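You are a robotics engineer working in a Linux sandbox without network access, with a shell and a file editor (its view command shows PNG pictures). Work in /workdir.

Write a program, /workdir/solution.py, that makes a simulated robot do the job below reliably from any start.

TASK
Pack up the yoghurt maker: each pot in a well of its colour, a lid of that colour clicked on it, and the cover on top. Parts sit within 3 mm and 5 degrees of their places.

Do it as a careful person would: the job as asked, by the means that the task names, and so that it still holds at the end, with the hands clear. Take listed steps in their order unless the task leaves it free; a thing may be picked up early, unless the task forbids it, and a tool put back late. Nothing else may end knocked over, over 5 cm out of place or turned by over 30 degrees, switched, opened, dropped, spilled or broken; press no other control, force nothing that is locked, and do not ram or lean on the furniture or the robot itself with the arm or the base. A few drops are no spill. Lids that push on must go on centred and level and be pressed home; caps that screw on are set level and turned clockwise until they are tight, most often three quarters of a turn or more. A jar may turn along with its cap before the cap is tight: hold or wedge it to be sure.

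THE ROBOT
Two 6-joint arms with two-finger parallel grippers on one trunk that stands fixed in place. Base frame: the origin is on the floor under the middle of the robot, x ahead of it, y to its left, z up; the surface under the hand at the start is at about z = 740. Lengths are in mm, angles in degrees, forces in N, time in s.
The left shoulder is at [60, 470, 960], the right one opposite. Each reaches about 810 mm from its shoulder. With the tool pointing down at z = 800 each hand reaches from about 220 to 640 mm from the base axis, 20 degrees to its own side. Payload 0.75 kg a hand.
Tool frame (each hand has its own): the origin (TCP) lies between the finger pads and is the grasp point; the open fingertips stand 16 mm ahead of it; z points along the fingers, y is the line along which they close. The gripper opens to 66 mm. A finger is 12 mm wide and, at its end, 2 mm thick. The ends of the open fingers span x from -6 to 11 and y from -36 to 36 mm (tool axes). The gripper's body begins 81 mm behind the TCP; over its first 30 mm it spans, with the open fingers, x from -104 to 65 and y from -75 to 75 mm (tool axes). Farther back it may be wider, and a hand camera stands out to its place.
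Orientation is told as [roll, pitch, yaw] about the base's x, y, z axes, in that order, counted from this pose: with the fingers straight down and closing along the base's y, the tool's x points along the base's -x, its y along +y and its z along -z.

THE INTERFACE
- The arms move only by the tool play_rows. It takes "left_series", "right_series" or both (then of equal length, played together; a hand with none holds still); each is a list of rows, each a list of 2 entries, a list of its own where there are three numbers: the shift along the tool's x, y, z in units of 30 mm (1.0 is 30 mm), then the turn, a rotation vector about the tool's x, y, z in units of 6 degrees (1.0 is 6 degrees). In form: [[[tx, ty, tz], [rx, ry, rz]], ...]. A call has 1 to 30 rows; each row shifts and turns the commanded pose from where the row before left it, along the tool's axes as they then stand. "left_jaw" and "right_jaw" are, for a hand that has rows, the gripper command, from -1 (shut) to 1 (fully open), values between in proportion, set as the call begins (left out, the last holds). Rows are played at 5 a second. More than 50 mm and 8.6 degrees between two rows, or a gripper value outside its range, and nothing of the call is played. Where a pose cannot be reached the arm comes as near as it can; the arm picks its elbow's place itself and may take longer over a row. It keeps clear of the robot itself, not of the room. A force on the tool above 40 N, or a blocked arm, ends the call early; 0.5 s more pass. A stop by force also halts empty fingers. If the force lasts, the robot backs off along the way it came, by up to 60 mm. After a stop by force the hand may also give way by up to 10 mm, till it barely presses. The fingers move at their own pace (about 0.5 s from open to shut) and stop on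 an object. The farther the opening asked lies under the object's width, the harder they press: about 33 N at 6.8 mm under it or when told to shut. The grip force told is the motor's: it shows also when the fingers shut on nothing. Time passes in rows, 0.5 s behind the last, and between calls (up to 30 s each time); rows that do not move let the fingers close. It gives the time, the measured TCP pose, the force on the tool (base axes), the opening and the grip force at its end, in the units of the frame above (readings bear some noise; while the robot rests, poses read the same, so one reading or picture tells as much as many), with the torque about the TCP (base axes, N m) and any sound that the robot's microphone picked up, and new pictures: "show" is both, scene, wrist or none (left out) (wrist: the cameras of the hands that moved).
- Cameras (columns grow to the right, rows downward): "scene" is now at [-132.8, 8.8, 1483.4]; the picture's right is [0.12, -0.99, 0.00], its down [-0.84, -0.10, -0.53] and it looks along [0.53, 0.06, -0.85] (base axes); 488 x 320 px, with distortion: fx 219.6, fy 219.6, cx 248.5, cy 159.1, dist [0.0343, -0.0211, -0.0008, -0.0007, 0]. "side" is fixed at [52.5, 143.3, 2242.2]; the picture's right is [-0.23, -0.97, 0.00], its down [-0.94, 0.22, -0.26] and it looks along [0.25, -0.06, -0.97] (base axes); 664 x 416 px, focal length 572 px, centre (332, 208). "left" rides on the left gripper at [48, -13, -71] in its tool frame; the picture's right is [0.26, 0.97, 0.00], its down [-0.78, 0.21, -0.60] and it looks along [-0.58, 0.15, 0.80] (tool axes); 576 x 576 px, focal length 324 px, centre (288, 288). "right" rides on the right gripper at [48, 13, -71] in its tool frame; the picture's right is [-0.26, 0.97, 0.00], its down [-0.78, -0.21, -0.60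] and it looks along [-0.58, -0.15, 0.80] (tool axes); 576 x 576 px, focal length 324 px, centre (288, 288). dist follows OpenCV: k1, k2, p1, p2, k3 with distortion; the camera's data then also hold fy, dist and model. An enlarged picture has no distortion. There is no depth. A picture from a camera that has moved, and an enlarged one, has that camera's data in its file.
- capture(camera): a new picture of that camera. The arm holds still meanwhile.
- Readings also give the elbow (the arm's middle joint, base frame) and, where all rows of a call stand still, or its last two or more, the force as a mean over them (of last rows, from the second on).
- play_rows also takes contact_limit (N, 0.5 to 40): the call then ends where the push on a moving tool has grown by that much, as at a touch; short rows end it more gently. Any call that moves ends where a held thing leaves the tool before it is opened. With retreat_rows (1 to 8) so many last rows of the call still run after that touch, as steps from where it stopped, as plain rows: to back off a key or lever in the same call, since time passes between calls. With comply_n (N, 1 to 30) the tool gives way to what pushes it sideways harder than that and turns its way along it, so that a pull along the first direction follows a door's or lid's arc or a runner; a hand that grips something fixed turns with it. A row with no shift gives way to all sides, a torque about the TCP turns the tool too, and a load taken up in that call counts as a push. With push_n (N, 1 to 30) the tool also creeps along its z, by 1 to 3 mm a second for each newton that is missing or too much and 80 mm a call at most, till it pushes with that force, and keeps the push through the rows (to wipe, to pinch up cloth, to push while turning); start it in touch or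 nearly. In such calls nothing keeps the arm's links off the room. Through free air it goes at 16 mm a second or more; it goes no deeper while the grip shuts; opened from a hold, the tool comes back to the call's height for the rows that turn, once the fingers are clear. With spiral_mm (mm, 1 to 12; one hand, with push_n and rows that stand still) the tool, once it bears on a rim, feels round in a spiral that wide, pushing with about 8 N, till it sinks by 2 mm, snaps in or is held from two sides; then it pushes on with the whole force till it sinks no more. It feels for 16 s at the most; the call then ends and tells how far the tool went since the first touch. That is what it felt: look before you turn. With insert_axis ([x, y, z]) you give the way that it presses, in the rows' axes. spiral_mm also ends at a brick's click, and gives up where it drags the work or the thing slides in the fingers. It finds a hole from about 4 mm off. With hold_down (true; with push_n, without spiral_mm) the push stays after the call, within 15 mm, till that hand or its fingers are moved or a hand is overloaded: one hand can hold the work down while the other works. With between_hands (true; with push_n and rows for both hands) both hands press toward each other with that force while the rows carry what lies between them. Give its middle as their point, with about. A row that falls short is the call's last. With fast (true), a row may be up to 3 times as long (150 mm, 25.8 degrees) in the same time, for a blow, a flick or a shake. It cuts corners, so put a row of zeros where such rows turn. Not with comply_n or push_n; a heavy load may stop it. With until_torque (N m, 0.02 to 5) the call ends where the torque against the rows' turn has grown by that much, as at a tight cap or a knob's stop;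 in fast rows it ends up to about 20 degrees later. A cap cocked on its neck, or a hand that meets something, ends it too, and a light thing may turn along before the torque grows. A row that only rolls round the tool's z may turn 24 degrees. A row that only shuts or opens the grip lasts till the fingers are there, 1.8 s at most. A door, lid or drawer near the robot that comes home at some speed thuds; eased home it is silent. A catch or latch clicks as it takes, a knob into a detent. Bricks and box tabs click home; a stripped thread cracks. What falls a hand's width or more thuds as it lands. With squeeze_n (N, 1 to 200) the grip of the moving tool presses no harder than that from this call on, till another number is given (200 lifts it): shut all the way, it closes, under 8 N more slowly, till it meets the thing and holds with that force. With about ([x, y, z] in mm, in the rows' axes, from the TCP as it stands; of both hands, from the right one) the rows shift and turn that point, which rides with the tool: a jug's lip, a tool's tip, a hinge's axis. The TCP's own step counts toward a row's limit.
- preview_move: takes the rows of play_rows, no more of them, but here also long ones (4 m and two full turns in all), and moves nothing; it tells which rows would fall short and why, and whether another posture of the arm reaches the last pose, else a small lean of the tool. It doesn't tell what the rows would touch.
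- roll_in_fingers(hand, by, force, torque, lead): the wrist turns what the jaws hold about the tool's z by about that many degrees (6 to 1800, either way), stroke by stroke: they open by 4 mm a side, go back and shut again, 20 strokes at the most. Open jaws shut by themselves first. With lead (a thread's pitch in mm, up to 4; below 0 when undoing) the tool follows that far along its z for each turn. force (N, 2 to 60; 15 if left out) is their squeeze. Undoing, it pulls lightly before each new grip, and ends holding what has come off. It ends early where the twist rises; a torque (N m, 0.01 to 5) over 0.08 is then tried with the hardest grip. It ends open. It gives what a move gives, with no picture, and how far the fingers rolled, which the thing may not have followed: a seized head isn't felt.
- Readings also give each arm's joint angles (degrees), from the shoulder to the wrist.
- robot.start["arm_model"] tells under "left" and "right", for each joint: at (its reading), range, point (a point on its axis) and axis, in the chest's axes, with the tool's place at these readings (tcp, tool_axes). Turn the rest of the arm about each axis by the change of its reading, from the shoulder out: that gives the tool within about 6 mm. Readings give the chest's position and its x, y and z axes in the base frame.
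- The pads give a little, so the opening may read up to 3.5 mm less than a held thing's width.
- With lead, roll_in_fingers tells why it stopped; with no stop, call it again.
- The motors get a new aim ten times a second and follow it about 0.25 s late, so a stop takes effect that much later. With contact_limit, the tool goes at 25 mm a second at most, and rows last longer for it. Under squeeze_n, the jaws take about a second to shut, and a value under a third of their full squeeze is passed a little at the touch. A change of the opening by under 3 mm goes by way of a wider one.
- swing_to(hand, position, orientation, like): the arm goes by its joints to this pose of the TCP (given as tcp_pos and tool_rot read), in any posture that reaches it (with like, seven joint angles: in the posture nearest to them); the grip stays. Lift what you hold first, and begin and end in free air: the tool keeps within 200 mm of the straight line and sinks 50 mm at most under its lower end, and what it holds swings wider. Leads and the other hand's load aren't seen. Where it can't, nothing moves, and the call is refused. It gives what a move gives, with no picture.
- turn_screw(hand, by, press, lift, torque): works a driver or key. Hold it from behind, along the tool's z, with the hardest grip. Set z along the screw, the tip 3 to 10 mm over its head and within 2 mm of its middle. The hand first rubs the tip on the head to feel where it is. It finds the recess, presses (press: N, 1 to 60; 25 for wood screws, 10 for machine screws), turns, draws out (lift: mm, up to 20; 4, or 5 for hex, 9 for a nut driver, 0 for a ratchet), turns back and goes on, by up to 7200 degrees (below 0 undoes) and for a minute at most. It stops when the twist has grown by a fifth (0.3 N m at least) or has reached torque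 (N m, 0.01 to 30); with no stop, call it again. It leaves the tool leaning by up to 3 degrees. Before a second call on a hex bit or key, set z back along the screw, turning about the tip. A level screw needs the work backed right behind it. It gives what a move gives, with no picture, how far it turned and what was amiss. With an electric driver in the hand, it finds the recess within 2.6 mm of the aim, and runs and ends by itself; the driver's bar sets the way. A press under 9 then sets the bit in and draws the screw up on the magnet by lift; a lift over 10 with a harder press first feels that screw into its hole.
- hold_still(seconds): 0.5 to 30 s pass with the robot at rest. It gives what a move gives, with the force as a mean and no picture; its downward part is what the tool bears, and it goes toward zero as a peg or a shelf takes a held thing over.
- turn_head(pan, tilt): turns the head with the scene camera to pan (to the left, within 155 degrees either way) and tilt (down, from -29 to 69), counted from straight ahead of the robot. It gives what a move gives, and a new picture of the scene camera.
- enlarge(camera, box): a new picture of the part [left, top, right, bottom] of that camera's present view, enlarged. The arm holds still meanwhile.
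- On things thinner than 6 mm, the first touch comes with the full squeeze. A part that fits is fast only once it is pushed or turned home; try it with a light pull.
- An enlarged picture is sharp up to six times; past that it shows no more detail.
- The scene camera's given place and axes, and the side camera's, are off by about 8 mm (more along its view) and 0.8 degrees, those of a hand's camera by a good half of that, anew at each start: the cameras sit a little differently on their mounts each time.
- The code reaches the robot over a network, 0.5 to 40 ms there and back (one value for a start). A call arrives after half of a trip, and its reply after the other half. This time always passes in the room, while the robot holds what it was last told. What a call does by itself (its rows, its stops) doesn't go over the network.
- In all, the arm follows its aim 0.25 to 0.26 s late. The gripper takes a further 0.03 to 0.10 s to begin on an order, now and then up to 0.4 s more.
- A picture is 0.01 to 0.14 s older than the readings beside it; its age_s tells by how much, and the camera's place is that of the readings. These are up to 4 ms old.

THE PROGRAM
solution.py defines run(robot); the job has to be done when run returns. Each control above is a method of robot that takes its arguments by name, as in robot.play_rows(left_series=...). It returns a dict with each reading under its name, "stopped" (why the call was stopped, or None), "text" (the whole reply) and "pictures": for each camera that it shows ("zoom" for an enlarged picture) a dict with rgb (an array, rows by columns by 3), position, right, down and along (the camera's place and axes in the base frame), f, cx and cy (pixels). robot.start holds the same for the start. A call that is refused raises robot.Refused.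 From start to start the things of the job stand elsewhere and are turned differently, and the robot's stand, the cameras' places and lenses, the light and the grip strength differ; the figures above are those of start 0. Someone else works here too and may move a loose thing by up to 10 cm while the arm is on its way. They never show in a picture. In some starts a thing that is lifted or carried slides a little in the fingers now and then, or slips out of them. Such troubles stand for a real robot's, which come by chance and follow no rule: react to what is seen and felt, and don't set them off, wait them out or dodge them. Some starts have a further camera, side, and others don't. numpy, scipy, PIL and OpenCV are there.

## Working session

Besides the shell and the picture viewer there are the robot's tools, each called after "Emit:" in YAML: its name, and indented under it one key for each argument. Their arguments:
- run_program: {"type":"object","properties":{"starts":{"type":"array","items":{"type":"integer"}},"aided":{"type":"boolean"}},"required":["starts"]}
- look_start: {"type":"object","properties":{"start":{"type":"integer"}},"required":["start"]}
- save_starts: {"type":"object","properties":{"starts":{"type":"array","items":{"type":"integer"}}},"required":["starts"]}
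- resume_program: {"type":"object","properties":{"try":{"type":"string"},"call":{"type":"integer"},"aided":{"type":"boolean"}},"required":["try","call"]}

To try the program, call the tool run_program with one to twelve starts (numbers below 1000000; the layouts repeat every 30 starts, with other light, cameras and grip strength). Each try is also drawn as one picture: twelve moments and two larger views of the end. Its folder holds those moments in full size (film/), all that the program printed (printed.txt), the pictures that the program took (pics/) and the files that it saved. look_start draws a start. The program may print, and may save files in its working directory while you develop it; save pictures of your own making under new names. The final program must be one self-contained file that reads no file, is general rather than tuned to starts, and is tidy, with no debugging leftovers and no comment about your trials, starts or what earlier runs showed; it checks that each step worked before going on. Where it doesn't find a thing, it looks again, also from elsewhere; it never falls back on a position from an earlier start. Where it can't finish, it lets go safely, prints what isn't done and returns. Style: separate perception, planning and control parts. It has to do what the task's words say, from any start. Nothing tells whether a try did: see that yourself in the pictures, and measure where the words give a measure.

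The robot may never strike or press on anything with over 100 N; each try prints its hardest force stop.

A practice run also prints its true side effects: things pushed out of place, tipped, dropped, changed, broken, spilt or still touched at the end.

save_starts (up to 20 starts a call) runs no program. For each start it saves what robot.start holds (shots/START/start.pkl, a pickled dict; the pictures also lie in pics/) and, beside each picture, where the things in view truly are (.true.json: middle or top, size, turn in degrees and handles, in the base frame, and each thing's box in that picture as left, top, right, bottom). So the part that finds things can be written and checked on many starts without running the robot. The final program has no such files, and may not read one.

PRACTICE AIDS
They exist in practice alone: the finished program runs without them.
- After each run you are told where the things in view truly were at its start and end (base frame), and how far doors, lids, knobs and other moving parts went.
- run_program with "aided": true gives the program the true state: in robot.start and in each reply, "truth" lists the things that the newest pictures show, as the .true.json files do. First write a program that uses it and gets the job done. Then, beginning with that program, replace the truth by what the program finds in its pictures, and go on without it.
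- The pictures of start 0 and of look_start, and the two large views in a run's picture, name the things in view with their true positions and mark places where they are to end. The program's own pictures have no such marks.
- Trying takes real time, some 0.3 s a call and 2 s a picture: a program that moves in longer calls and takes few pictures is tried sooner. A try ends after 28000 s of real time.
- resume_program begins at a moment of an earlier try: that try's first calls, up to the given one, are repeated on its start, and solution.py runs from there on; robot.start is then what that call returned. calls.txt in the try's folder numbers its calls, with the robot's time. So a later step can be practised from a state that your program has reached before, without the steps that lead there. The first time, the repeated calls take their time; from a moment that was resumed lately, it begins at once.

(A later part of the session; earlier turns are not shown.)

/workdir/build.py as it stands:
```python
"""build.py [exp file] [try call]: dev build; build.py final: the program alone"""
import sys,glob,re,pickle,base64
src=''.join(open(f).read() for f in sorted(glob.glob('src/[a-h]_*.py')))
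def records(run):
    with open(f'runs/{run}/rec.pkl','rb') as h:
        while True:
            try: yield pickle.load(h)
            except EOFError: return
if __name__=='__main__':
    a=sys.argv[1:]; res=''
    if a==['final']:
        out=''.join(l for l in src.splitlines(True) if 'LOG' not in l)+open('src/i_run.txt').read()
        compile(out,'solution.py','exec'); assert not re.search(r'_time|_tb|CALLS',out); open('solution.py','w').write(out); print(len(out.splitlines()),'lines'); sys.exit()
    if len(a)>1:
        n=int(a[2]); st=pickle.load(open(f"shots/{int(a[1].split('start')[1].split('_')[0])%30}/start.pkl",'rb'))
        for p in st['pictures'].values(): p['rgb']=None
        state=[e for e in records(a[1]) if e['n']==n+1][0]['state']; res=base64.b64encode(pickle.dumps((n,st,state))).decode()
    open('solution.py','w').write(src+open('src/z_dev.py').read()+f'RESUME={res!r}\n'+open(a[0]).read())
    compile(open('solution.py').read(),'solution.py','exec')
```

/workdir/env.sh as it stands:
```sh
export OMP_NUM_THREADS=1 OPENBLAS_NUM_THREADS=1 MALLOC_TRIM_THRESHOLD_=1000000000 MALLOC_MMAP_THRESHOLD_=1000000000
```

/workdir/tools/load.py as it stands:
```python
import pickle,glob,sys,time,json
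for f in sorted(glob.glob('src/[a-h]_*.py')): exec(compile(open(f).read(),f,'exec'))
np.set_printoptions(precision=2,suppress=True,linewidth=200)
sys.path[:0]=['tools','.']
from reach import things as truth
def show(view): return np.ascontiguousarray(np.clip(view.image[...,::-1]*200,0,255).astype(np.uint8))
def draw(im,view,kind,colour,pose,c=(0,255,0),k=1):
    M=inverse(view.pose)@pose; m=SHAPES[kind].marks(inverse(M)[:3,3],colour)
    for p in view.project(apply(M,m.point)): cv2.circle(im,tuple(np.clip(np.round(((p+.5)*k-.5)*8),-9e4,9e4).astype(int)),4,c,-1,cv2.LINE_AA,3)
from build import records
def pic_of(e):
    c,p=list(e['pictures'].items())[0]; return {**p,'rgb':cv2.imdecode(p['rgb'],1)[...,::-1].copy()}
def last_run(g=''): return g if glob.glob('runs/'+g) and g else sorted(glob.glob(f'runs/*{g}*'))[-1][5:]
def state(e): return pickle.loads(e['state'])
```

```bash
cd /workdir && cat src/e_control.py src/f_watch.py
```

```text
# ======================================================================================
# Control
# ======================================================================================

STIFFNESS = np.array([43.0, 265, 227, 78, 37, 10.4])  # N m per radian
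LEAST_STEP = 0.02  # degrees
BLOCKING_FORCE = 12.0  # more than the joints' friction can feign
# What a fine move may miss by, as a twist in the base's axes.
LEEWAY, COVER_LEEWAY = np.array([1.2, 1.2, 2.5, 0.4, 0.4, 1.5]), np.array([0.4, 0.4, 0.2, 0.4, 0.4, 1])
ROW_SHIFT, ROW_TURN, MOST_ROWS = 30.0, 6.0, 30
FAST, CARRYING, SLOW, CREEPING = 36.0, 26.0, 12.0, 3.0  # mm per row


class Setback(Exception):
    """A step did not work; the job takes stock and tries again."""


def lead(kinematics, joints, way):
    """How far each joint's command must lead it against sag and friction, rising (way 1) or falling (-1)."""
    span = norm(kinematics.forward(joints)[:2, 3] - kinematics.shoulder[:2])
    sag = np.array([0, 0.16 - span / 390, -0.55, 0, 0, 0])
    return sag + way * np.array([0.28, 0.1 + span / 1000, 0.38, 0.05, 0.03, 0.22])


def paced(kinematics, path, speed):
    """Samples a joint path row by row, easing in and out."""
    poses = kinematics.forward(path)
    angles = Rotation.from_matrix(np.swapaxes(poses[:-1, :3, :3], 1, 2) @ poses[1:, :3, :3]).magnitude()
    effort = np.max([norm(np.diff(poses[:, :3, 3], axis=0)) / speed, np.degrees(angles) / 6.5,
                     abs(np.diff(path, axis=0)).max(1) / 9], axis=0)
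    done = np.r_[0, np.cumsum(effort + 1e-6)]
    count = int(np.ceil(done[-1] + 1.6)) if done[-1] > 0.5 else 1
    pace = np.minimum(1, 0.4 * (1 + np.minimum(np.arange(count), np.arange(count)[::-1])))
    return resampled(path, done, np.cumsum(pace) / pace.sum() * done[-1])


class Arm:
    """One arm: its calibration, its latest readings, and moves that make up for its soft joints."""

    def __init__(self, robot, side):
        self.robot, self.side = robot, side
        self.kinematics = Kinematics(robot.start, side)
        self.heard_snap = False
        self._read(robot.start)
        self.way = np.zeros(6)
        self.command = self.reading + lead(self.kinematics, self.reading, self.way)
        self.offsets = np.zeros(6)
        self.mount = self.told_mount = inverse(self.tool) @ told_pose(robot.start["pictures"][side])
        self.load, self.grip, self.load_seen = None, None, False

    def _read(self, reply):
        turn = Rotation.from_euler("xyz", reply[self.side + "_tool_rot"], degrees=True).as_matrix()
        self.reading = self.kinematics.inverse(frame(turn @ FINGERS_DOWN, reply[self.side + "_tcp_pos"]))
        self.reply, self.gap = reply, reply[self.side + "_finger_gap"]
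        self.heard_snap |= "snap" in reply["text"]

    @property
    def joints(self):
        return self.reading + self.offsets

    @property
    def tool(self):
        return self.kinematics.forward(self.joints)

    @property
    def solids(self):
        """What the hand itself puts in its camera's way."""
        return [(self.tool, box) for box in finger_boxes(self.gap)]

    @property
    def point(self):
        """The point of the tool frame that counts in fine moves: the load's foot, or the fingertips."""
        return inverse(self.grip)[:3, 3] if self.load else GRIP_POINT

    @property
    def leeway(self):
        return COVER_LEEWAY if self.load and self.load.kind == "cover" else LEEWAY

    def holds(self, thing):
        """Whether the fingers have closed across a thing's full width, or round a pot's neck."""
        return -(9 if thing.kind == "pot" else 3.8) < self.gap - WIDTH[thing.kind] < 2.5

    def miss(self, tool):
        return apply(self.tool, self.point) - apply(tool, self.point)

    def view(self):
        self.play([self.command], show="wrist")
        return View(self.reply["pictures"][self.side], self.tool @ self.mount)

    def enlarged_view(self, box):
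        picture = self.robot.enlarge(camera=self.side, box=[int(edge) for edge in box])["pictures"]["zoom"]
        return View(picture, self.tool @ self.mount)

    def play(self, commands, **options):
        """Sends joint commands as rows of tool motion."""
        for first in range(0, len(commands), MOST_ROWS):
            batch = commands[first:first + MOST_ROWS]
            poses = self.kinematics.forward([self.command, *batch])
            steps = [pose_to_twist(step) for step in inverse(poses[:-1]) @ poses[1:]]
            rows = [[(step[3:] / ROW_SHIFT).tolist(), (step[:3] / ROW_TURN).tolist()] for step in steps]
            try:
                self._read(self.robot.play_rows(**{self.side + "_series": rows}, **options))
            except self.robot.Refused as refusal:
                raise Setback(f"the {self.side} arm refused a move: {refusal}") from refusal
            self.command = np.array(batch[-1])
            if self.reply["stopped"]:
                self.command, self.way = self.reading.copy(), np.zeros(6)
                raise Setback(f"the {self.side} arm was stopped: {self.reply['stopped']}")
            if "out of reach" in self.reply["text"]:
                self.command = self.reading + lead(self.kinematics, self.reading, self.way)
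                raise Setback(f"the {self.side} arm fell short of a pose")

    def follow(self, legs, speed):
        """Leads the joints along the legs of a path; gives which of them were moved."""
        at, command, commands = self.reading, self.command, []
        legs = [leg for leg in legs if np.ptp(leg, axis=0).max() > 0.1] or legs[-1:]
        goals = np.vstack([paced(self.kinematics, leg, speed) for leg in legs]) - self.offsets
        for goal in np.clip(goals, *self.kinematics.limits.T):
            moves = abs(goal - at) > LEAST_STEP
            self.way = np.where(moves, np.sign(goal - at), self.way)
            at = np.where(moves, goal, at)
            command = np.where(moves, goal + lead(self.kinematics, goal, self.way), command)
            commands.append(command)
        moved = command != self.command
        lead_in = np.linspace(self.command, commands[0], 1 + int(abs(commands[0] - self.command).max() / 3), endpoint=False)
        self.play([*lead_in[1:], *commands, command])
        return moved

    def learn(self, gain):
        """In free air, where the joints came to rest tells what the robot's command truly is."""
        self.command = self.command + gain * (self.reading + lead(self.kinematics, self.reading, self.way) - self.command)

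    def travel(self, legs):
        self.learn(self.follow(legs, CARRYING if self.load else FAST))

    def slopes(self, joints):
        """The twist of the hand's point, in the base's axes, for a degree of each joint."""
        tool, nearby = self.kinematics.forward(joints), self.kinematics.forward(joints + 0.01 * np.eye(6))
        return 100 * np.c_[Rotation.from_matrix(nearby[:, :3, :3] @ tool[:3, :3].T).as_rotvec(degrees=True),
                           apply(nearby, self.point) - apply(tool, self.point)]

    def bend_for(self, force):
        """How far the commands must lead the joints for the hand's point to press down with this force."""
        return np.degrees(np.degrees(-force * self.slopes(self.joints)[:, 5] / 1000) / STIFFNESS)

    def easiest(self, tool):
        """Joints near enough to a pose that leave the sticky ones alone, or at least do not turn them back."""
        goal = self.kinematics.inverse(tool)
        slopes = self.slopes(goal) / self.leeway
        for sticky, onward in (([0, 1, 2], 1e-3), ([0, 1, 2], np.inf), ([1, 2], np.inf), ([1], np.inf)):
            bounds = np.full((2, 6), np.inf) * [[-1], [1]]
            bounds[:, sticky] = [sign * np.where(self.way[sticky] == sign, onward, 1e-3) for sign in (-1, 1)]
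            best = lsq_linear(slopes.T, (goal - self.joints) @ slopes, bounds, method="bvls")
            if norm(best.fun) < 1:
                return self.joints + best.x
        return goal

    def glide(self, tool, speed=SLOW, free=True):
        """Goes to a pose close by; gives how far the hand stayed from it."""
        goal = self.easiest(tool)
        if abs(goal - self.joints).max() > 75:
            raise Setback(f"the {self.side} wrist would have to swing round")
        moved = self.follow([np.linspace(self.joints, goal, 8)], speed)
        if free and self.reply[self.side + "_wrist_force"][2] > BLOCKING_FORCE:
            raise Setback(f"the {self.side} hand has come down on something")
        if free and norm(self.miss(tool)) < 8:
            self.learn(0.6 * moved)
        return self.miss(tool)

    def settle(self, tool, slack=2.0):
        """Corrects till the hand is within so many leeways of a pose."""
        for attempt in range(8):
            turn = Rotation.from_matrix(self.tool[:3, :3] @ tool[:3, :3].T).as_rotvec(degrees=True)
            if norm(np.r_[turn, self.miss(tool)] / self.leeway) < slack * (1 + attempt / 6):
                return
            if norm(self.glide(tool)) > 15:
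                break
        if norm(self.miss(tool) * [1, 1, 0.6]) > 4:
            raise Setback(f"the {self.side} hand is held up")

    def press(self, force):
        """Bears down with a force, and lets off again."""
        rest, bend = self.command, self.bend_for(force)
        steps = 2 + int(force / 4)
        self.play([rest + bend * min(step / steps, 1) for step in range(1, steps + 3)])
        self.play([rest + bend / 2, rest])

    def unflip(self):
        """Brings a wrist that has flipped over back to its usual posture, well above the table."""
        if self.reply[self.side + "_joint angles"][5] < 0:
            goal = parked(self.kinematics)
            self._read(self.robot.swing_to(
                hand=self.side, position=goal[:3, 3].tolist(), like=np.insert(self.kinematics.inverse(goal), 2, 0).tolist(),
                orientation=Rotation.from_matrix(goal[:3, :3] @ FINGERS_DOWN).as_euler("xyz", degrees=True).tolist()))
            self.command, self.way = self.kinematics.inverse(goal), np.zeros(6)

    def set_jaw(self, gap):
        self.play([self.command] * 4, **{self.side + "_jaw": float(np.clip(2 * gap / OPEN_GAP - 1, -1, 1))})


# ======================================================================================
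# Control: the looks that keep the map and the calibration right
# ======================================================================================

HAND_DOUBT, SCENE_DOUBT = 0.004, 0.005  # mm per mm of distance
HEAD_POSES = ((0, 50), (8, 55), (-8, 45))
# Views of the hand's camera: its distance, the hand's pitch and the hand's turn.
CALIBRATION_VIEWS = ((330, 0, 0), (260, -10, 65), (380, 25, 10), (250, -25, 0), (260, -10, -65), (230, 5, 0))
CLOSE_VIEWS = ((250, -20, 0), (250, -10, 60), (250, -10, -60))


class Watcher:
    """Takes the cameras to where they are needed and feeds their pictures to the map."""

    def __init__(self, robot, world, planner, arms):
        self.robot, self.world, self.planner, self.arms = robot, world, planner, arms
        self.scene_mount = None

    def park(self, but=None):
        for arm in self.arms:
            if arm is not but and norm(arm.tool[:3, 3] - parked(arm.kinematics)[:3, 3]) > 60:
                arm.travel(flight(arm, parked(arm.kinematics)))

    def nearest_first(self, point):
        return sorted(self.arms, key=lambda arm: norm(arm.kinematics.shoulder - point))

    def scene_pictures(self, pan, tilt):
        """Enlarged pictures that together cover the work area."""
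        self.park()
        whole = self.robot.turn_head(pan=pan, tilt=tilt)["pictures"]["scene"]
        lens = Lens(whole, told_pose(whole))
        pixels = np.clip(lens.pixels(grid(*WORK_AREA.T, [TABLE_Z, TABLE_Z + 90])), 0, lens.size)
        tile = np.round(lens.size / 2.9)
        low = np.minimum(pixels.min(0), lens.size - tile)
        high = np.maximum(pixels.max(0) - tile, low)
        counts = np.ceil((high - low) / (tile - 8)).astype(int) + 1
        boxes = (np.r_[corner, corner + tile].astype(int) for corner in grid(*map(np.linspace, low, high, counts)))
        return [self.robot.enlarge(camera="scene", box=box.tolist())["pictures"]["zoom"] for box in boxes]

    def begin(self):
        """Finds the base, calibrates the arms and cameras on it, and maps the table."""
        world = self.world
        for head in HEAD_POSES:
            pictures = self.scene_pictures(*head)
            told = told_pose(pictures[0])
            sighting = find_base(overhead(pictures, told))
            if sighting.support > 0.4:
                break
        else:
            raise Setback("the base is nowhere to be seen")
        world.base = Thing("base", None, shifted(sighting.pose, (TABLE_Z - sighting.pose[2, 3]) * UP), 1.5)
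        self.calibrate()
        self.scene_mount = calibrate_scene(told, Fix(Lens(pictures[0], told), sighting), world.base.pose)
        view = overhead(pictures, told @ self.scene_mount)
        world.boards = find_boards(view)
        Mapper(world, view, SCENE_DOUBT).update()
        world.mark_out_table()

    def calibrate(self):
        """Shows the base to both hands' cameras from several sides, and solves for what their readings lack."""
        base, first_guess = self.world.base, self.world.base.pose
        fingers, shots = {}, {}
        for arm in self.nearest_first(base.middle):
            self.park(but=arm)
            fingers[arm], shots[arm] = [], []
            for distance, pitch, turn in CALIBRATION_VIEWS:
                tool = self.planner.viewpoint(arm, top_of("base", base.pose), distance, pitch, turn)
                if tool is None:
                    continue
                arm.travel(flight(arm, tool))
                view = arm.view()
                sighting = fit(view, "fingers", DARK, align(view, "fingers", DARK, arm.tool, 12), [0.5] * 3 + [6] * 3, 5)
                if sighting.support > 0.7:
                    fingers[arm].append(Fix(view, sighting))
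                view, sighting = self.sight_base(arm, view)
                if sighting.support > 0.6 and sighting.shown > 0.3:
                    shots[arm].append((arm.reading, Fix(view, sighting)))
                    base.pose, solved = calibrate_arms(fingers, shots, first_guess)
                    for each, (offsets, mount) in solved.items():
                        each.offsets, each.mount = offsets, mount
            LOG(arm.side, "cal", len(shots[arm]), len(fingers[arm]), *(a.offsets for a in self.arms), base.pose[:3, 3])
            if len(shots[arm]) < 3:
                raise Setback(f"the {arm.side} camera does not see the base well")

    def sight_base(self, arm, view):
        """Fits the empty base freely, in an enlarged picture if it shows small."""
        hidden, spread = hider(arm.solids), [4, 4, 4, 20, 20, 20]
        sighting = fit(view, "base", None, align(view, "base", None, self.world.base.pose, 50, hidden), spread, 10, hidden)
        pixels = view.pixels(apply(sighting.pose, edge_points("base")))
        side = np.ptp(pixels, axis=0).max()
        if side < 300 and sighting.support > 0.4:
            corner = np.clip(pixels.mean(0) - side / 2, 0, view.size - side)
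            view = arm.enlarged_view(np.r_[corner, corner + side])
            sighting = fit(view, "base", None, sighting.pose, spread, 3, hidden)
        return view, sighting

    def look(self, arm, *wanted):
        """Updates the map, and the grip on what the hand holds, from the hand's camera; gives the things seen."""
        view, load = arm.view(), arm.load
        if load:
            sighting = sight_load(view, load, arm.tool, arm.grip)
            arm.load_seen = arm.holds(load) and sighting.merit > 0.28
            LOG("  in hand", pose_to_twist(arm.grip @ inverse(arm.tool) @ sighting.pose), sighting[2:], arm.gap)
            if arm.load_seen:
                arm.grip = inverse(sighting.pose) @ arm.tool
            load.pose = arm.tool @ inverse(arm.grip)
        _all = self.world.others(); _was = [t.pose for t in _all]; _t0 = _time.process_time()  # LOG
        seen = Mapper(self.world, view, HAND_DOUBT, arm.solids).update(*wanted)
        LOG("  look %.1fs" % (_time.process_time() - _t0), len(seen), *["LOST " + str(t) for t in _all if t.lost], *["UNSEEN " + str(t) for t in wanted if t not in seen], *[f"{t} {(top_of(t.kind, t.pose) - top_of(t.kind, b)).round(1)}" + " tilt %.0f" % tilt_of(t.pose) * (tilt_of(t.pose) > 3) for t, b in zip(_all, _was) if t in seen and (t in wanted or norm(t.pose[:3, 3] - b[:3, 3]) > 10)])
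        return seen

    def look_at(self, point, distance, pitch, turn, *wanted):
        """Looks at a point with the nearest hand that can."""
        for arm in self.nearest_first(point):
            tool = self.planner.viewpoint(arm, point, distance, pitch, turn)
            if tool is not None:
                self.park(but=arm)
                arm.travel(flight(arm, tool))
                return self.look(arm, *wanted)
        return []

    def survey(self):
        """Updates the map from the scene camera; gives the places where a missing thing's colour shows."""
        world, pictures = self.world, self.scene_pictures(*HEAD_POSES[0])
        view = overhead(pictures, told_pose(pictures[0]) @ self.scene_mount)
        if world.base.lost:
            sighting = find_base(view)
            if sighting.support > 0.3:
                world.place(world.base, sighting.pose, 8)
        mapper = Mapper(world, view, SCENE_DOUBT)
        mapper.update()
        LOG("  survey", [str(t) for t in world.things if t.lost], world.lacking)
        patches = [patch for colour in {colour for kind, colour in STOCK if world.missing(kind, colour)}
                   for patch in mapper.patches(colour)]
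        return [view.at_height(pixel, TABLE_Z + 30) for pixel, _ in sorted(patches, key=lambda patch: -patch[1])[:3]]

    def search(self):
        """Seeks what is missing: where it was, where the scene camera hints, and then place by place."""
        world = self.world
        for place in [thing.middle for thing in world.others() if thing.lost]:
            self.search_at(place, CLOSE_VIEWS[:2])
        if world.lacking:
            for place in self.survey():
                self.search_at(place, CLOSE_VIEWS)
        self.search_at(world.base.middle, CLOSE_VIEWS)
        for place in world.base.middle + grid([-110, 150], np.arange(-3, 4) * 200, [0]):
            if beyond(world.table, place) < 50:
                self.search_at(place, CLOSE_VIEWS[:1])

    def search_at(self, place, views):
        for view in views:
            if self.world.lacking:
                self.look_at(place, *view)

    def inspect(self, *things):
        """Looks at things in the base, from several sides if need be; tells whether it saw them all."""
        unseen = set(things)
        for view in CLOSE_VIEWS:
            if not all(thing.lost for thing in unseen):
                unseen -= set(self.look_at(np.mean([thing.middle for thing in unseen], axis=0), *view, *unseen))
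        return not unseen
```

```bash
cd /workdir && cat src/g_handle.py src/h_job.py src/i_run.txt src/z_dev.py full.py
```

```text
# ======================================================================================
# Control: taking parts and setting them down
# ======================================================================================

CLICK_FORCES = (14, 22)
PUSHING_FORCE, PUSHING_GAP = 24, 20.0
SEATING_TRIES = 3
# The cover's way in: its lean toward one corner, that corner's distance inside the rim's, and its height.
COVER_STEPS = ((2.2, 4, 13), (2.2, 4, 3), (2.2, -4, 3), (1, -4, 3), (0, -3, 2), (0, 0, -1))


class Handler:
    """The skills of the hands. Each checks its outcome and raises Setback if that is wrong."""

    def __init__(self, world, planner, watcher):
        self.world, self.planner, self.watcher = world, planner, watcher

    def take(self, arm, thing, grip):
        """Picks a thing up, unless a closer look calls for another plan; tells whether it did."""
        gap, rise = GRASP_GAP[thing.kind], CLEAR_OF[thing.kind]
        self.watcher.park(but=arm)
        arm.travel(flight(arm, self.planner.lookout(arm, withdrawn(thing.pose @ grip, rise))))
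        for close in (False, True):
            planned = thing.pose
            if thing not in self.watcher.look(arm, thing) and (thing.lost or not close):
                thing.lose()
                raise Setback(f"the {thing} is not where it was")
            grip = regripped(thing, planned, grip)
            tool = thing.pose @ grip
            if (norm(thing.pose[:3, 3] - planned[:3, 3]) > 30 or angle_between(thing.pose[:3, 2], planned[:3, 2]) > 15
                    or self.planner.strain(arm, thing, thing.pose, grip[None], gap)[0] >= IMPOSSIBLE):
                return False
            if not close:
                arm.set_jaw(gap)
                arm.glide(withdrawn(tool, rise), CARRYING)
        arm.settle(withdrawn(tool, rise), 4)
        arm.glide(tool)
        arm.settle(tool, 4)
        arm.set_jaw(0)
        LOG("  gap", arm.gap, arm.miss(tool), thing.pose[:3, 3], tilt_of(thing.pose))
        if not arm.holds(thing):
            raise Setback(f"the fingers missed the {thing}")
        arm.load, arm.grip, thing.held = thing, inverse(squared(thing.kind, inverse(arm.tool) @ thing.pose)), True
        return True

    def approach(self, arm, goal, heights, seating=True):
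        """Carries the load to above its place and lowers it by stages, looking in between.

        goal() tells where the load belongs by the latest look; that pose is given back.
        """
        load, turned = arm.load, self.planner.setting_down(arm, goal())
        if turned is None:
            raise Setback(f"there is no way to set the {load} down there")
        arm.travel(self.planner.carriage(arm, shifted(turned @ arm.grip, heights[0] * UP)))
        for height in heights[1:]:
            self.watcher.look(arm, *[self.world.base] * seating)
            turned = nearest_turn(load.kind, goal(), load.pose)
            tool = shifted(turned @ arm.grip, height * UP)
            if seating and not arm.load_seen:
                raise Setback(f"the {load} is not where the hand took it")
            if seating and (self.world.base.lost or norm(arm.miss(tool)[:2]) > 35):
                raise Setback("the base is not where it was")
            arm.glide(tool)
        _n = CALLS()  # LOG
        arm.settle(tool)
        LOG("  settled", CALLS() - _n, arm.miss(tool))
        return turned

    def let_go(self, arm):
        """Opens the fingers, draws back and looks; tells whether it saw what was left."""
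        thing, above = arm.load, withdrawn(arm.tool, CLEAR_OF[arm.load.kind])
        self.world.place(thing, arm.tool @ inverse(arm.grip), 3)
        arm.set_jaw(RELEASE_GAP[thing.kind])
        arm.load, thing.held = None, False
        arm.glide(above)
        arm.set_jaw(OPEN_GAP)
        arm.glide(self.planner.lookout(arm, above), CARRYING)
        return thing in self.watcher.look(arm, thing)

    def put_down(self, arm, spot):
        goal = self.approach(arm, lambda: spot, (22, 8), seating=False)
        arm.glide(goal @ arm.grip, CREEPING, free=False)
        arm.press(4)
        self.let_go(arm)

    def set_aside(self, arm):
        """Puts the load on a free spot; failing that, lowers it where it is."""
        load = arm.load
        load.pose = arm.tool @ inverse(arm.grip)
        for rotation in (np.eye(3), load.pose[:3, :3] @ rot(2, -heading_of(load.pose[:3, 0]))):
            for spot in self.planner.spots(load, load.pose):
                goal = resting(load.kind, rotation @ spot[:3, :3], spot[:3, 3])
                if self.planner.setting_down(arm, goal) is not None:
                    return self.put_down(arm, goal)
        drop = (load.points[:, 2] - self.world.relief(load.points, 0, load)).min()
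        arm.glide(shifted(arm.tool, -drop * UP), free=False)
        return self.let_go(arm)

    def pack(self, arm, well):
        """Seats the load in the base, trying again where it catches."""
        thing = arm.load
        seat = {"pot": self.seat_pot, "lid": self.seat_lid, "cover": self.seat_cover}[thing.kind]
        if not any(seat(arm, well) for _ in range(SEATING_TRIES)):
            raise Setback(f"the {thing} does not go into its place")
        attitude = arm.tool[:3, :3]
        if thing.kind == "lid":
            arm.grip = inverse(nearest_turn("lid", self.world.mouth(well), thing.pose)) @ arm.tool
        thing.packed = thing.kind != "lid" or arm.heard_snap
        seen = self.let_go(arm) or thing.kind == "lid" or self.watcher.inspect(thing)
        if thing.kind == "lid" and not thing.packed:
            self.push_home(arm, thing, well, attitude)
        LOG("  left", pose_to_twist(inverse(self.world.seat(thing.kind, well)) @ thing.pose), seen and self.world.sits(thing, well))
        if not (seen and thing.packed and self.world.sits(thing, well)):
            thing.lose()
            raise Setback(f"the {thing} does not sit in its place")

    def seat_pot(self, arm, well):
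        depth = RING_Z - WELL_FLOOR_Z
        tool = self.approach(arm, lambda: self.world.seat("pot", well), (depth + 34, depth + 14, depth + 5)) @ arm.grip
        arm.glide(shifted(tool, (depth - 10) * UP), CREEPING, free=False)
        LOG("  enter", arm.miss(tool))
        if arm.miss(tool)[2] > depth - 5:
            arm.press(4)
        if arm.miss(tool)[2] > depth - 5:
            return False
        arm.glide(shifted(tool, -UP), 6, free=False)
        if arm.miss(tool)[2] > 3:
            arm.press(6)
        LOG("  floor", arm.miss(tool))
        return arm.miss(tool)[2] < 6

    def seat_lid(self, arm, well):
        tool = self.approach(arm, lambda: self.world.mouth(well), (40, 22, 14)) @ arm.grip
        arm.heard_snap = False
        arm.glide(shifted(tool, 2 * UP), CREEPING, free=False)
        LOG("  enter", arm.miss(tool))
        for force in CLICK_FORCES:
            if arm.miss(tool)[2] > 7:
                arm.press(4)
            if arm.miss(tool)[2] > 7:
                return False
            try:
                arm.press(force)
            except Setback:
                if not arm.heard_snap:
                    raise
            LOG("  pressed", force, arm.miss(tool), arm.heard_snap)
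            if arm.heard_snap:
                return True
        return arm.miss(tool)[2] < 4

    def push_home(self, arm, lid, well, attitude):
        """Presses with the fingertips on the middle of a lid that did not click in the grip."""
        seat = self.world.mouth(well)
        tip = min(np.array(finger_section(0, 0)) * [1, 0, 1], key=lambda corner: (attitude @ corner)[2])
        tool = frame(attitude, top_of("lid", seat) - attitude @ tip)
        arm.set_jaw(PUSHING_GAP)
        arm.glide(shifted(tool, 14 * UP))
        arm.settle(shifted(tool, 14 * UP), 4)
        arm.glide(tool, CREEPING, free=False)
        arm.press(PUSHING_FORCE)
        LOG("  pushed", arm.miss(tool), arm.heard_snap)
        if arm.heard_snap or arm.miss(tool)[2] < 2.5:
            self.world.place(lid, seat, 1)
            lid.packed = True
        arm.glide(shifted(tool, 25 * UP))
        arm.set_jaw(OPEN_GAP)

    def seat_cover(self, arm, _):
        """Dips one corner inside the rim, slides it into the rim's corner, and lets the cover down level."""
        goal = self.approach(arm, lambda: self.world.seat("cover"), (70, 40, 20))
        corner = COVER_SIZE * [0.5, 0.5, 0]
        for lean, inside, height in COVER_STEPS:
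            pose = swung(goal @ frame(position=[-inside, -inside, height]), rot(0, -lean) @ rot(1, lean), corner)
            arm.glide(pose @ arm.grip, CREEPING, free=height > 10)
            if height > 10:
                arm.settle(pose @ arm.grip, 3)
        arm.press(6)
        LOG("  cover", pose_to_twist(inverse(goal) @ arm.tool @ inverse(arm.grip)))
        return arm.miss(goal @ arm.grip)[2] < 2.5

    def take_stock(self, arm):
        """After a setback: notes a load that is gone, and takes an empty hand out of the way."""
        load = arm.load
        arm.unflip()
        if load and arm.gap > 4:
            return
        if load:
            place = (arm.tool @ inverse(arm.grip))[:3, 3]
            load.pose = frame(position=[*place[:2], self.world.relief(place, 0, load)])
            load.lose()
            arm.load = None
        if arm.gap < 4:
            arm.travel(flight(arm, shifted(arm.tool, 30 * UP)))
        arm.set_jaw(OPEN_GAP)
        if arm.tool[2, 3] < SAFE_Z:
            arm.glide(withdrawn(arm.tool, 45))


# ======================================================================================
# The job
# ======================================================================================

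MOST_STEPS, MOST_SETBACKS_IN_A_ROW = 70, 8


class Job:
    """Pots first, then lids, then the cover; after a setback it takes stock and goes on."""

    def __init__(self, robot):
        self.arms = [Arm(robot, side) for side in ("left", "right")]
        self.world = World()
        self.planner = Planner(self.world, self.arms)
        self.watcher = Watcher(robot, self.world, self.planner, self.arms)
        self.handler = Handler(self.world, self.planner, self.watcher)
        self.upset = False
        self.not_found = 0

    def tidy(self):
        """Leaves both hands empty and free to move."""
        for arm in self.arms:
            if self.upset:
                self.handler.take_stock(arm)
            if arm.load:
                self.handler.set_aside(arm)
        self.upset = False

    def step(self):
        """Does the next thing toward the goal."""
        world, watcher = self.world, self.watcher
        self.tidy()
        if watcher.scene_mount is None:
            watcher.begin()
            LOG(len(world.things), "things")
        if world.lacking > self.not_found:
            watcher.search()
        self.not_found = world.lacking
        if world.stage() == "cover":
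            watcher.inspect(*(thing for thing in world.things if thing.clicked))
        move = self.planner.next_move()
        if move.cost >= IMPOSSIBLE:
            self.not_found = 0
            for thing in world.things:
                if thing.kind == world.stage() and not thing.packed:
                    thing.lose()
            raise Setback(f"no {world.stage()} is in sight and in reach")
        LOG("MOVE", move.arm.side, str(move.thing), move.well, move.spot is not None and (move.spot[:3, 3], tilt_of(move.spot)), move.cost, np.degrees(np.arctan2(-move.grip[2, 0], -move.grip[2, 2])))
        if self.handler.take(move.arm, move.thing, move.grip):
            if move.spot is None:
                self.handler.pack(move.arm, move.well)
            else:
                self.handler.put_down(move.arm, move.spot)

    def attempt(self, action):
        """Tells whether an action went through."""
        try:
            action()
            return True
        except Exception as setback:
            print(f"Setback: {setback}.")
            LOG("SETBACK", setback if isinstance(setback, Setback) else _tb.format_exc())
            self.upset = True
            return False

    def progress(self):
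        return sum(thing.packed for thing in self.world.things)

    def work(self):
        setbacks = best = 0
        for _ in range(MOST_STEPS):
            setbacks += not self.attempt(self.step)
            if self.progress() > best:
                setbacks, best = 0, self.progress()
            if setbacks >= MOST_SETBACKS_IN_A_ROW or not self.undone():
                break
        for action in (self.tidy, self.watcher.park):
            any(self.attempt(action) for _ in range(3))
        LOG("END", self.undone())

    def undone(self):
        """What is still to do, in words."""
        if self.world.base is None:
            return ["everything, as the base was not found"]
        return [kind if well is None else f"{COLOURS[WELL_COLOURS[well]]} {kind}"
                for kind in SEAT_Z for well in self.world.open_wells(kind)]


def run(robot):
    job = Job(robot)
    job.work()
    undone = job.undone()
    print(f"Not done: {', '.join(undone)}." if undone else "The yoghurt maker is packed.")
import pickle as _pk, time as _time, base64 as _b64, traceback as _tb
np.set_printoptions(precision=2, suppress=True, linewidth=220)
_N = [0]; _LOGF = []; _REC = []
def CALLS(): return _N[0]
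def LOG(*a):
    def f(x):
        if isinstance(x, (float, np.floating)): return '%.2f' % x
        if isinstance(x, tuple): return '(' + ' '.join(f(y) for y in x) + ')'
        return str(x)
    with open('log.txt', 'a') as h: h.write('%3d ' % _N[0] + ' '.join(f(x) for x in a) + '\n')
class _Spy:
    def __init__(s, r): s._r = r; s.start = r.start; s.Refused = r.Refused
    def __getattr__(s, k):
        fn = getattr(s._r, k)
        def call(**kw):
            _N[0] += 1; r = fn(**kw)
            e = {a: b for a, b in r.items() if a != 'pictures'}; e['n'] = _N[0]; e['call'] = k; e['kw'] = kw; e['pictures'] = {}
            for c, p in r.get('pictures', {}).items():
                e['pictures'][c] = {**p, 'rgb': cv2.imencode('.jpg', p['rgb'][..., ::-1], [cv2.IMWRITE_JPEG_QUALITY, 97, cv2.IMWRITE_JPEG_SAMPLING_FACTOR, cv2.IMWRITE_JPEG_SAMPLING_FACTOR_444])[1]}
            if _JOB: e['state'] = dump(_JOB[0])
            with open('rec.pkl', 'ab') as h: _pk.dump(e, h)
            return r
        return call
_JOB = []
def dump(j):
    w = j.world
    return _pk.dumps(dict(base=w.base and vars(w.base), things=[vars(t) for t in w.things], boards=[(p, tuple(b)) for p, b in w.boards], table=w.table, scene=j.watcher.scene_mount,
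        arms=[dict(command=a.command, way=a.way, offsets=a.offsets, mount=a.mount, grip=a.grip, load=None if a.load is None else w.things.index(a.load), reading=a.reading, gap=a.gap) for a in j.arms]))
def restore(j, d):
    d = _pk.loads(d); w = j.world; T = lambda t: Thing(**{k: v for k, v in t.items() if k in Thing.__dataclass_fields__}); w.base = d['base'] and T(d['base']); w.things = [T(t) for t in d['things']]; w.boards = [(p, Box(*b)) for p, b in d['boards']]; w.table = d['table']; j.watcher.scene_mount = d['scene']
    for a, e in zip(j.arms, d['arms']):
        vars(a).update(e); a.load = None if e['load'] is None else w.things[e['load']]
def make_job(robot):
    robot = _Spy(robot)
    if RESUME:
        n, start, state = _pk.loads(_b64.b64decode(RESUME)); _N[0] = n; robot.start = start
        start.setdefault('text', '')
        for p in start['pictures'].values(): p['rgb'] = np.zeros((2, 2, 3))
    j = Job(robot); _JOB.append(j)
    if RESUME: restore(j, state)
    return j
def run(robot):
    global MOST_SETBACKS_IN_A_ROW
    MOST_SETBACKS_IN_A_ROW = 4
    j=make_job(robot)
    try: j.work()
    except Exception: LOG(_tb.format_exc()); print('CRASH')
```

```bash
cd /workdir && . ./env.sh && ./L 031_start28 220 | tail -50; python tools/r.py 031_start28 371 407; cat tools/v2.py tools/c.py tools/r.py tools/ed.py
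```

```text
318   settled 1 [ 0.78  0.41 -0.2 ]
319   enter [ 0.37 -0.24  0.57]
321   pressed 14 [-1.13  1.12 -1.95] True
326   look 0.7s 3 yellow lid [-26.8 -11.9  10.5] blue lid [0.5 0.1 0. ]
326   left [ 0.    0.   39.23  0.38 -0.22  0.  ] True
326 MOVE left blue lid 2 False 15.89 30.00
328   look 0.2s 1 blue lid [24.5 -8.4 11. ]
328 MOVE left blue lid 2 False 4.89 30.00
330   look 0.4s 2 red lid [22.2 -2.   7.4] blue lid [-0.2  1.8  0.4]
333   look 0.1s 1 blue lid [-0.6 -0.8  0.3]
336   gap 55.70 [ 0.02  0.06 -0.63] [ 292.64 -167.13  748.78] 0.03
338   in hand [ 0.43 -0.87  0.    0.32  0.15  0.24] (0.80 0.87) 55.70
338   look 0.2s 1 base [-2.6  2.4 -1.4]
340   in hand [ 0.34 -0.85 -0.    0.74  0.5  -0.41] (0.71 0.92) 55.70
340   look 0.2s 1 base [-0.4 -0.8 -0.9]
341   settled 0 [-0.06  0.27 -0.14]
342   enter [0.56 0.14 2.06]
344   pressed 14 [-0.01  1.43  0.81] True
349   look 0.2s 2 blue lid [ 0.2  0.2 -0.4]
349   left [ 0.    0.   37.22  0.44 -0.35  0.  ] True
349 MOVE left yellow lid 4 False 2.00 -0.00
351   look 0.1s 1 yellow lid [ 1.8 -2.4  2.3]
354   look 0.2s 1 yellow lid [-0.  -0.6 -0. ]
358   gap 56.00 [ 0.34  1.16 -1.83] [274.87 -72.23 748.76] 0.02
360   in hand [ 0.24 -1.65 -0.    0.31  0.47  1.54] (0.77 0.95) 56.00
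360   look 0.1s 1 base [ 0.5 -1.6  1.3]
362   in hand [ 0.14 -0.19  0.    0.06 -0.04 -0.18] (0.79 0.92) 56.00
362   look 0.2s 1 base [-0.1 -0.2  0.3]
363   settled 0 [ 0.68 -0.3   0.08]
364   enter [0.03 0.55 2.4 ]
366   pressed 14 [-0.77  0.9  -1.18] True
371   look 0.3s 2 yellow lid [0.6 0.5 0.1]
371   left [-0.    0.   55.59  0.05  0.38 -0.  ] True
371 MOVE right red lid None ([320. -80. 748.] 0.00) 7.55 -10.00
374   look 0.1s 1 red lid [-11.6  -2.5   2.7] tilt 11
377   look 0.1s 1 red lid [-2.7  0.2 -9.7]
379 SETBACK the right hand has come down on something
382 MOVE right red lid None ([320. -80. 748.] 0.00) 16.57 -0.00
384   look 0.1s 1 red lid [ 1.5 -0.2 -0.4]
387   look 0.2s 1 red lid [0.4 1.7 0.7]
388 SETBACK the right arm was stopped: stopped in row 5 (right hand): the force on the tool passed its limit at 42 N (the readings are from after the stop); the commanded pose is now the measured one
391 MOVE right red lid None ([320. -80. 748.] 0.00) 17.02 -0.00
393   look 0.1s 1 red lid [ 1.7 -0.6 -1. ]
396   look 0.2s 1 red lid [0.5 1.7 0.9]
398 SETBACK the right hand has come down on something
401 MOVE right red lid None ([320. -80. 748.] 0.00) 16.76 -0.00
403   look 0.1s 1 red lid [ 2.4 -0.5 -0.5]
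406   look 0.2s 1 red lid [0.5 2.1 0.9]
407 SETBACK the right arm was stopped: stopped in row 5 (right hand): the force on the tool passed its limit at 42 N (the readings are from after the stop); the commanded pose is now the measured one
411 END ['red lid', 'cover']
371 l 1 {'show': 'wrist'} 740.7 [384.0, 131.5, 929.6] [-3.0, 5.1, -35.1] F [0.2, 0.2, -3.9] gap 66.1 0.1  
372 l 16 {} 746.6 [355.2, 462.5, 1174.3] [-2.6, -24.2, -0.8] F [0.2, -1.4, -4.6] gap 66.1 0.1  
373 r 16 {} 750.4 [340.8, -278.0, 852.1] [-2.5, 10.6, 37.9] F [1.3, 0.3, 3.6] gap 65.9 0.1  
374 r 1 {'show': 'wrist'} 751.1 [340.7, -278.0, 852.0] [-2.5, 10.7, 37.9] F [2.5, 0.4, 2.5] gap 65.9 0.1  
375 r 4 {'right_jaw': 1.0} 752.7 [340.4, -278.1, 851.7] [-2.5, 10.7, 37.9] F [0.5, 0.0, 3.1] gap 65.9 0.1  
376 r 6 {} 754.5 [318.0, -288.5, 789.3] [7.7, 14.7, 40.0] F [1.1, 0.9, 2.4] gap 65.9 0.0  
377 r 1 {'show': 'wrist'} 755.2 [317.8, -288.6, 789.2] [7.8, 14.7, 40.0] F [0.5, 1.4, 3.6] gap 65.9 0.1  
378 r 5 {} 757.0 [313.6, -284.5, 777.8] [-1.8, 10.9, 39.0] F [6.1, 2.4, -3.8] gap 65.9 0.0  
379 r 5 {} 758.5 [313.0, -284.6, 763.0] [-1.7, 10.6, 39.2] F [-2.7, -4.1, 31.7] gap 65.9 0.1  
380 l 4 {'left_jaw': 1.0} 759.9 [355.1, 463.1, 1177.1] [-2.6, -24.6, -0.7] F [1.2, -0.5, -0.7] gap 66.1 0.0  
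381 r 4 {'right_jaw': 1.0} 761.2 [313.1, -284.5, 763.0] [-1.7, 10.5, 39.2] F [-3.5, -3.6, 32.4] gap 65.9 0.1  
382 r 8 {} 763.4 [313.6, -285.3, 807.2] [-2.2, 10.6, 38.6] F [-1.5, 0.1, -3.7] gap 65.9 0.2  
383 r 15 {} 785.6 [317.1, -276.6, 848.4] [-2.0, 9.0, 69.0] F [1.6, -0.1, 2.9] gap 65.9 0.0  
384 r 1 {'show': 'wrist'} 786.4 [317.0, -276.6, 848.3] [-2.0, 9.0, 69.1] F [2.0, 0.8, 3.3] gap 65.9 0.2  
385 r 4 {'right_jaw': 1.0} 788.0 [316.7, -276.8, 848.1] [-2.0, 9.1, 69.1] F [1.7, 0.7, 2.4] gap 65.9 0.2  
386 r 6 {} 789.7 [312.4, -282.4, 778.8] [-1.2, 1.8, 70.0] F [-0.2, 2.1, 2.2] gap 65.9 0.0  
387 r 1 {'show': 'wrist'} 790.4 [312.3, -282.5, 778.7] [-1.1, 1.8, 70.0] F [0.9, 1.1, 3.4] gap 65.9 0.0  
388 r 5 {} 792.7 [314.3, -280.0, 764.1] [-1.2, 0.9, 69.2] F [-3.4, -1.1, 4.6] gap 65.7 0.1 stopped in row 5 (right hand): the force on the tool passed its limit at 42 N (the readings are from after the stop); the commanded pose is now the measured one 
389 l 4 {'left_jaw': 1.0} 794.0 [354.9, 464.0, 1179.0] [-2.5, -25.0, -0.6] F [1.8, 0.3, 1.5] gap 66.1 0.1  
390 r 4 {'right_jaw': 1.0} 795.4 [314.3, -280.0, 764.2] [-1.2, 1.0, 69.3] F [-2.9, -0.9, 3.2] gap 65.8 0.1  
391 r 7 {} 797.3 [318.2, -278.7, 812.3] [-2.0, 0.4, 69.5] F [-1.2, -0.5, -4.1] gap 65.8 0.0  
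392 r 11 {} 819.4 [318.8, -274.1, 848.0] [-2.4, 8.6, 68.8] F [1.2, 0.6, 2.4] gap 65.8 0.0  
393 r 1 {'show': 'wrist'} 820.1 [318.6, -274.3, 847.8] [-2.4, 8.6, 68.8] F [1.6, 0.5, 2.5] gap 65.8 0.1  
394 r 4 {'right_jaw': 1.0} 821.7 [318.3, -274.6, 847.0] [-2.3, 8.7, 68.8] F [-0.2, -0.2, 2.1] gap 65.8 0.2  
395 r 6 {} 823.4 [315.8, -281.1, 781.1] [-1.3, 1.9, 69.6] F [0.5, 1.3, 2.3] gap 65.8 0.1  
396 r 1 {'show': 'wrist'} 824.2 [315.7, -281.3, 781.0] [-1.3, 1.9, 69.6] F [1.1, 1.5, 2.3] gap 65.8 0.0  
397 r 2 {} 825.4 [313.2, -281.1, 779.4] [-0.5, 1.8, 69.9] F [0.3, 0.7, 2.3] gap 65.8 0.1  
398 r 5 {} 827.0 [316.1, -279.7, 763.7] [-1.1, 0.9, 69.4] F [-7.9, -5.6, 34.5] gap 64.5 0.1  
399 l 4 {'left_jaw': 1.0} 828.3 [354.7, 464.1, 1178.8] [-2.4, -25.0, -0.7] F [-0.5, -0.1, -0.6] gap 66.1 0.0  
400 r 4 {'right_jaw': 1.0} 829.6 [316.4, -279.5, 763.6] [-1.2, 0.8, 69.4] F [-8.6, -4.6, 36.6] gap 64.9 0.1  
401 r 8 {} 831.8 [318.0, -280.0, 806.5] [-1.3, 1.4, 69.2] F [-1.8, -1.0, -4.3] gap 66.1 0.0  
402 r 11 {} 853.0 [319.7, -275.1, 846.6] [-2.1, 9.3, 68.7] F [1.5, -0.3, 2.6] gap 66.1 0.0  
403 r 1 {'show': 'wrist'} 853.7 [319.6, -275.2, 846.3] [-2.1, 9.4, 68.7] F [0.8, -0.5, 2.4] gap 66.1 0.1  
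404 r 4 {'right_jaw': 1.0} 855.3 [319.4, -275.3, 846.2] [-2.1, 9.4, 68.7] F [0.1, -0.4, 1.8] gap 66.1 0.1  
405 r 6 {} 857.0 [318.3, -279.4, 780.4] [-1.3, 1.6, 69.7] F [1.0, 2.1, 2.9] gap 66.1 0.0  
406 r 1 {'show': 'wrist'} 857.8 [318.2, -279.5, 780.3] [-1.3, 1.6, 69.7] F [2.0, 2.1, 2.6] gap 66.1 0.1  
407 r 5 {} 859.9 [319.8, -278.3, 764.1] [-1.3, 1.0, 69.5] F [-1.0, 0.3, 1.9] gap 65.5 0.0 stopped in row 5 (right hand): the force on the tool passed its limit at 42 N (the readings are from after the stop); the commanded pose is now the measured one 
"""v2.py run:n ...: pictures with the map before (magenta) and after (green)"""
exec(open('tools/v.py').read().split("if __name__")[0])
ims=[]
for a in sys.argv[1:]:
    g,n=a.split(':'); n=int(n); run=last_run(g); R={e['n']:e for e in records(run)}
    j,arm,v=scene(run,R,n); j0=restored(run,R[n]); im=show(v)
    for jj,c in ((j0,(255,0,255)),(j,(0,255,0))):
        for t in [jj.world.base,*jj.world.things]:
            if apply(inverse(v.pose),t.pose[:3,3])[2]>30 and not t.lost: draw(im,v,t.kind,t.colour,t.pose,c)
    cv2.putText(im,a,(5,20),0,.7,(255,255,0),2); ims.append(im)
while len(ims)%3 and len(ims)>3: ims.append(ims[0]*0)
cv2.imwrite('views/a.png',np.vstack([np.hstack(ims[i:i+3]) for i in range(0,len(ims),3)]))
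"""c.py glob:n:kind ...: crops round the thing of that kind nearest to the camera (map after the call), above the plain crop"""
exec(open('tools/v.py').read().split("if __name__")[0])
ims=[]; cache={}
for a in sys.argv[1:]:
    g,n,kind=a.split(':'); run=last_run(g); R=cache.get(run) or cache.setdefault(run,{e['n']:e for e in records(run)}); j,arm,v=scene(run,R,int(n)); im=show(v); plain=im.copy()
    t=min((t for t in j.world.things if t.kind==kind),key=lambda t:norm(t.middle-arm.tool[:3,3])); draw(im,v,kind,t.colour,t.pose)
    c=top_of(kind,t.pose)-10*UP if kind=='cover' else t.middle; p=np.clip(v.pixels(c).astype(int),0,575); r=min(int((42 if kind=='cover' else 58)*324/norm(v.eye-c)),280)
    ims.append(np.vstack([cv2.resize(cv2.copyMakeBorder(x,300,300,300,300,0)[p[1]+300-r:p[1]+300+r,p[0]+300-r:p[0]+300+r],(280,280),interpolation=cv2.INTER_AREA if r>140 else cv2.INTER_LINEAR) for x in (im,plain)][:1+(len(sys.argv)<8)])); cv2.putText(ims[-1],a,(2,14),0,.45,(255,255,0),1)
ims+=[ims[0]*0]*(-len(ims)%6 if len(ims)>6 else 0)
cv2.imwrite('views/a.png',np.vstack([np.hstack(ims[i:i+6]) for i in range(0,len(ims),6)]))
"""r.py glob a b: readings of calls a..b"""
import sys,glob,numpy as np
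sys.path[:0]=['.']
from build import records
run=(glob.glob('runs/'+sys.argv[1]) or sorted(glob.glob(f'runs/*{sys.argv[1]}*')))[-1][5:]
a,b=int(sys.argv[2]),int(sys.argv[3])
for e in records(run):
    if a<=e['n']<=b:
        kw=e['kw']; s='left' if 'left_series' in kw else 'right' if 'right_series' in kw else None
        if s: print(e['n'],s[0],len(kw[s+'_series']),{k:v for k,v in kw.items() if 'series' not in k},e['time_s'],e[s+'_tcp_pos'],e[s+'_tool_rot'],'F',e[s+'_wrist_force'],'gap',e[s+'_finger_gap'],e[s+'_finger_force'],e['stopped'] or '',[l for l in e['text'].split('\n') if 'heard' in l] or '')
        else: print(e['n'],e['call'],kw)
def sub(f,a,b):
    f='src/'+f+'.py'; s=open(f).read(); assert s.count(a)==1,(f,a,s.count(a)); open(f,'w').write(s.replace(a,b))
def between(f,a,z,b):
    f='src/'+f+'.py'; s=open(f).read(); assert s.count(a)==1,(f,a,s.count(a)); i=s.index(a); k=s.index(z,i+1) if z else len(s); open(f,'w').write(s[:i]+b+s[k:])
```

```bash
cd /workdir && . ./env.sh && python tools/v2.py 031_start28:330 031_start28:374 031_start28:377 031_start28:384 031_start28:387 031_start28:406; cat tools/v.py; ./L 031_start28 200 | head -40; cat runs/031_start28/printed.txt 2>/dev/null; ls runs/031_start28
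```

```text
"""v.py glob n1 n2 ...: pictures of these calls with the map (state after) drawn in"""
exec(open('tools/load.py').read())
def restored(run,e):
    s=state(e); st=pickle.load(open(f"shots/{int(run.split('start')[1].split('_')[0])%30}/start.pkl",'rb'))
    class R: start=st
    j=Job(R); ns={}; exec(open('src/z_dev.py').read(),globals()); restore(j,e['state']); return j
def scene(run,R,n,after=1):
    j=restored(run,R[n+after] if n+after in R else R[n]); e=R[n]; c=list(e['pictures'])[0]
    arm=j.arms[(c if c!='zoom' else e['kw']['camera'])=='right']
    if e['call']=='play_rows': arm._read(e)
    return j,arm,View(pic_of(e),arm.tool@arm.mount)
if __name__=='__main__' and sys.argv[0].endswith('v.py'):
    run=last_run(sys.argv[1]); R={e['n']:e for e in records(run)}; ims=[]
    for n in map(int,sys.argv[2:]):
        j,arm,v=scene(run,R,n); im=show(v)
        for t in [j.world.base,*j.world.things]:
            if apply(inverse(v.pose),t.pose[:3,3])[2]>30: draw(im,v,t.kind,t.colour,t.pose,(0,0,255) if t.lost else (0,255,0))
        cv2.putText(im,str(n),(5,20),0,.7,(255,255,0),2); ims.append(im)
    while len(ims)%3 and len(ims)>3: ims.append(ims[0]*0)
    cv2.imwrite('views/a.png',np.vstack([np.hstack(ims[i:i+3]) for i in range(0,len(ims),3)]))
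 22 left cal 6 6 [ 0.16 -0.09  0.07 -2.84 -1.26  1.39] [0. 0. 0. 0. 0. 0.] [428.67 137.05 740.19]
 36 right cal 6 5 [ 0.08 -0.1   0.1  -2.81 -1.25  0.76] [-1.56 -1.4   0.4   3.22  0.24 -0.6 ] [428.7  137.64 739.93]
 36 13 things
 36 MOVE right yellow pot 0 False 3.14 30.00
 38   look 0.2s 1 yellow pot [ 4.7 -3.8 -1.3] tilt 10
 41   look 0.2s 1 yellow pot [0.8 0.1 0.6] tilt 10
 43   gap 51.60 [1.17 1.02 3.6 ] [ 575.1  -140.92  744.74] 10.04
 45   in hand [-0.02 -0.37  0.    2.85  0.44 -0.41] (0.91 0.88) 51.60
 45   look 0.2s 1 base [3.1 4.  0.6]
 47   in hand [-0.36  0.55 -0.   -2.16  0.49  0.76] (0.89 0.93) 51.60
 47   look 0.2s 1 base [-0.3 -0.4  0.7]
 50   settled 2 [-0.04  0.47 -1.6 ]
 51   enter [-1.2  -1.41 13.16]
 52   floor [0.88 0.78 2.25]
 57   look 0.3s 2 yellow pot [-1.6 -2.2 -0.2]
 57   left [ -0.1   -0.01 142.84  -0.09  -0.87   1.11] True
 57 MOVE left red pot 1 False 2.09 25.00
 60   look 0.4s 3 red lid [ 9.4 -1.9 -5.1] red pot [6.8 1.5 0.1]
 63   look 0.3s 1 red pot [-0.5 -0.2  0.4]
 68   gap 53.00 [-0.93 -0.2  -1.51] [425.83 -81.07 748.45] 0.07
 70   in hand [ 0.52 -0.08  0.    0.35  0.62  0.26] (0.93 0.98) 53.00
 70   look 0.2s 1 base [-2.5  0.4 -0.7]
 72   in hand [ 0.28  0.02  0.    0.    0.35 -0.01] (0.92 0.98) 53.00
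 72   look 0.2s 1 base [-0.1 -0.2 -0.2]
 75   settled 2 [0.75 0.21 0.14]
 76   enter [ 0.26 -0.23 17.27]
 77   floor [-0.39 -0.28  1.16]
 82   look 0.3s 2 red pot [ 0.6  0.8 -1.7]
 82   left [-0.08 -0.03 53.03  0.07 -0.54 -0.42] True
 82 MOVE left blue pot 3 False 0.40 -0.00
 84   look 0.4s 2 blue pot [ 2.6 -1.8 -0.6]
 87   look 0.3s 2 blue pot [-0.3 -0.4  0.5]
 90   gap 52.70 [-0.54 -0.09 -0.07] [279.91  92.86 739.82] 0.02
 92   in hand [ 0.02 -0.35 -0.    0.36  0.38 -0.02] (0.96 0.97) 52.60
 92   look 0.3s 2 base [ 1.   2.4 -0.2]
 94   in hand [ 0.01 -0.03 -0.    0.05  0.02 -0.03] (0.96 0.97) 52.60
 94   look 0.3s 1 base [-0.2 -0.2 -0.4]
 96   settled 1 [-0.21  0.57 -1.24]
 97   enter [-0.24 -0.62 14.29]
 98   floor [-0.03 -0.37 -0.59]
Setback: the yellow pot does not sit in its place.
Setback: the right hand has come down on something.
Setback: the right arm was stopped: stopped in row 5 (right hand): the force on the tool passed its limit at 42 N (the readings are from after the stop); the commanded pose is now the measured one.
Setback: the right hand has come down on something.
Setback: the right arm was stopped: stopped in row 5 (right hand): the force on the tool passed its limit at 42 N (the readings are from after the stop); the commanded pose is now the measured one.
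calls.txt
film.png
log.txt
printed.txt
rec.pkl
solution.py
```

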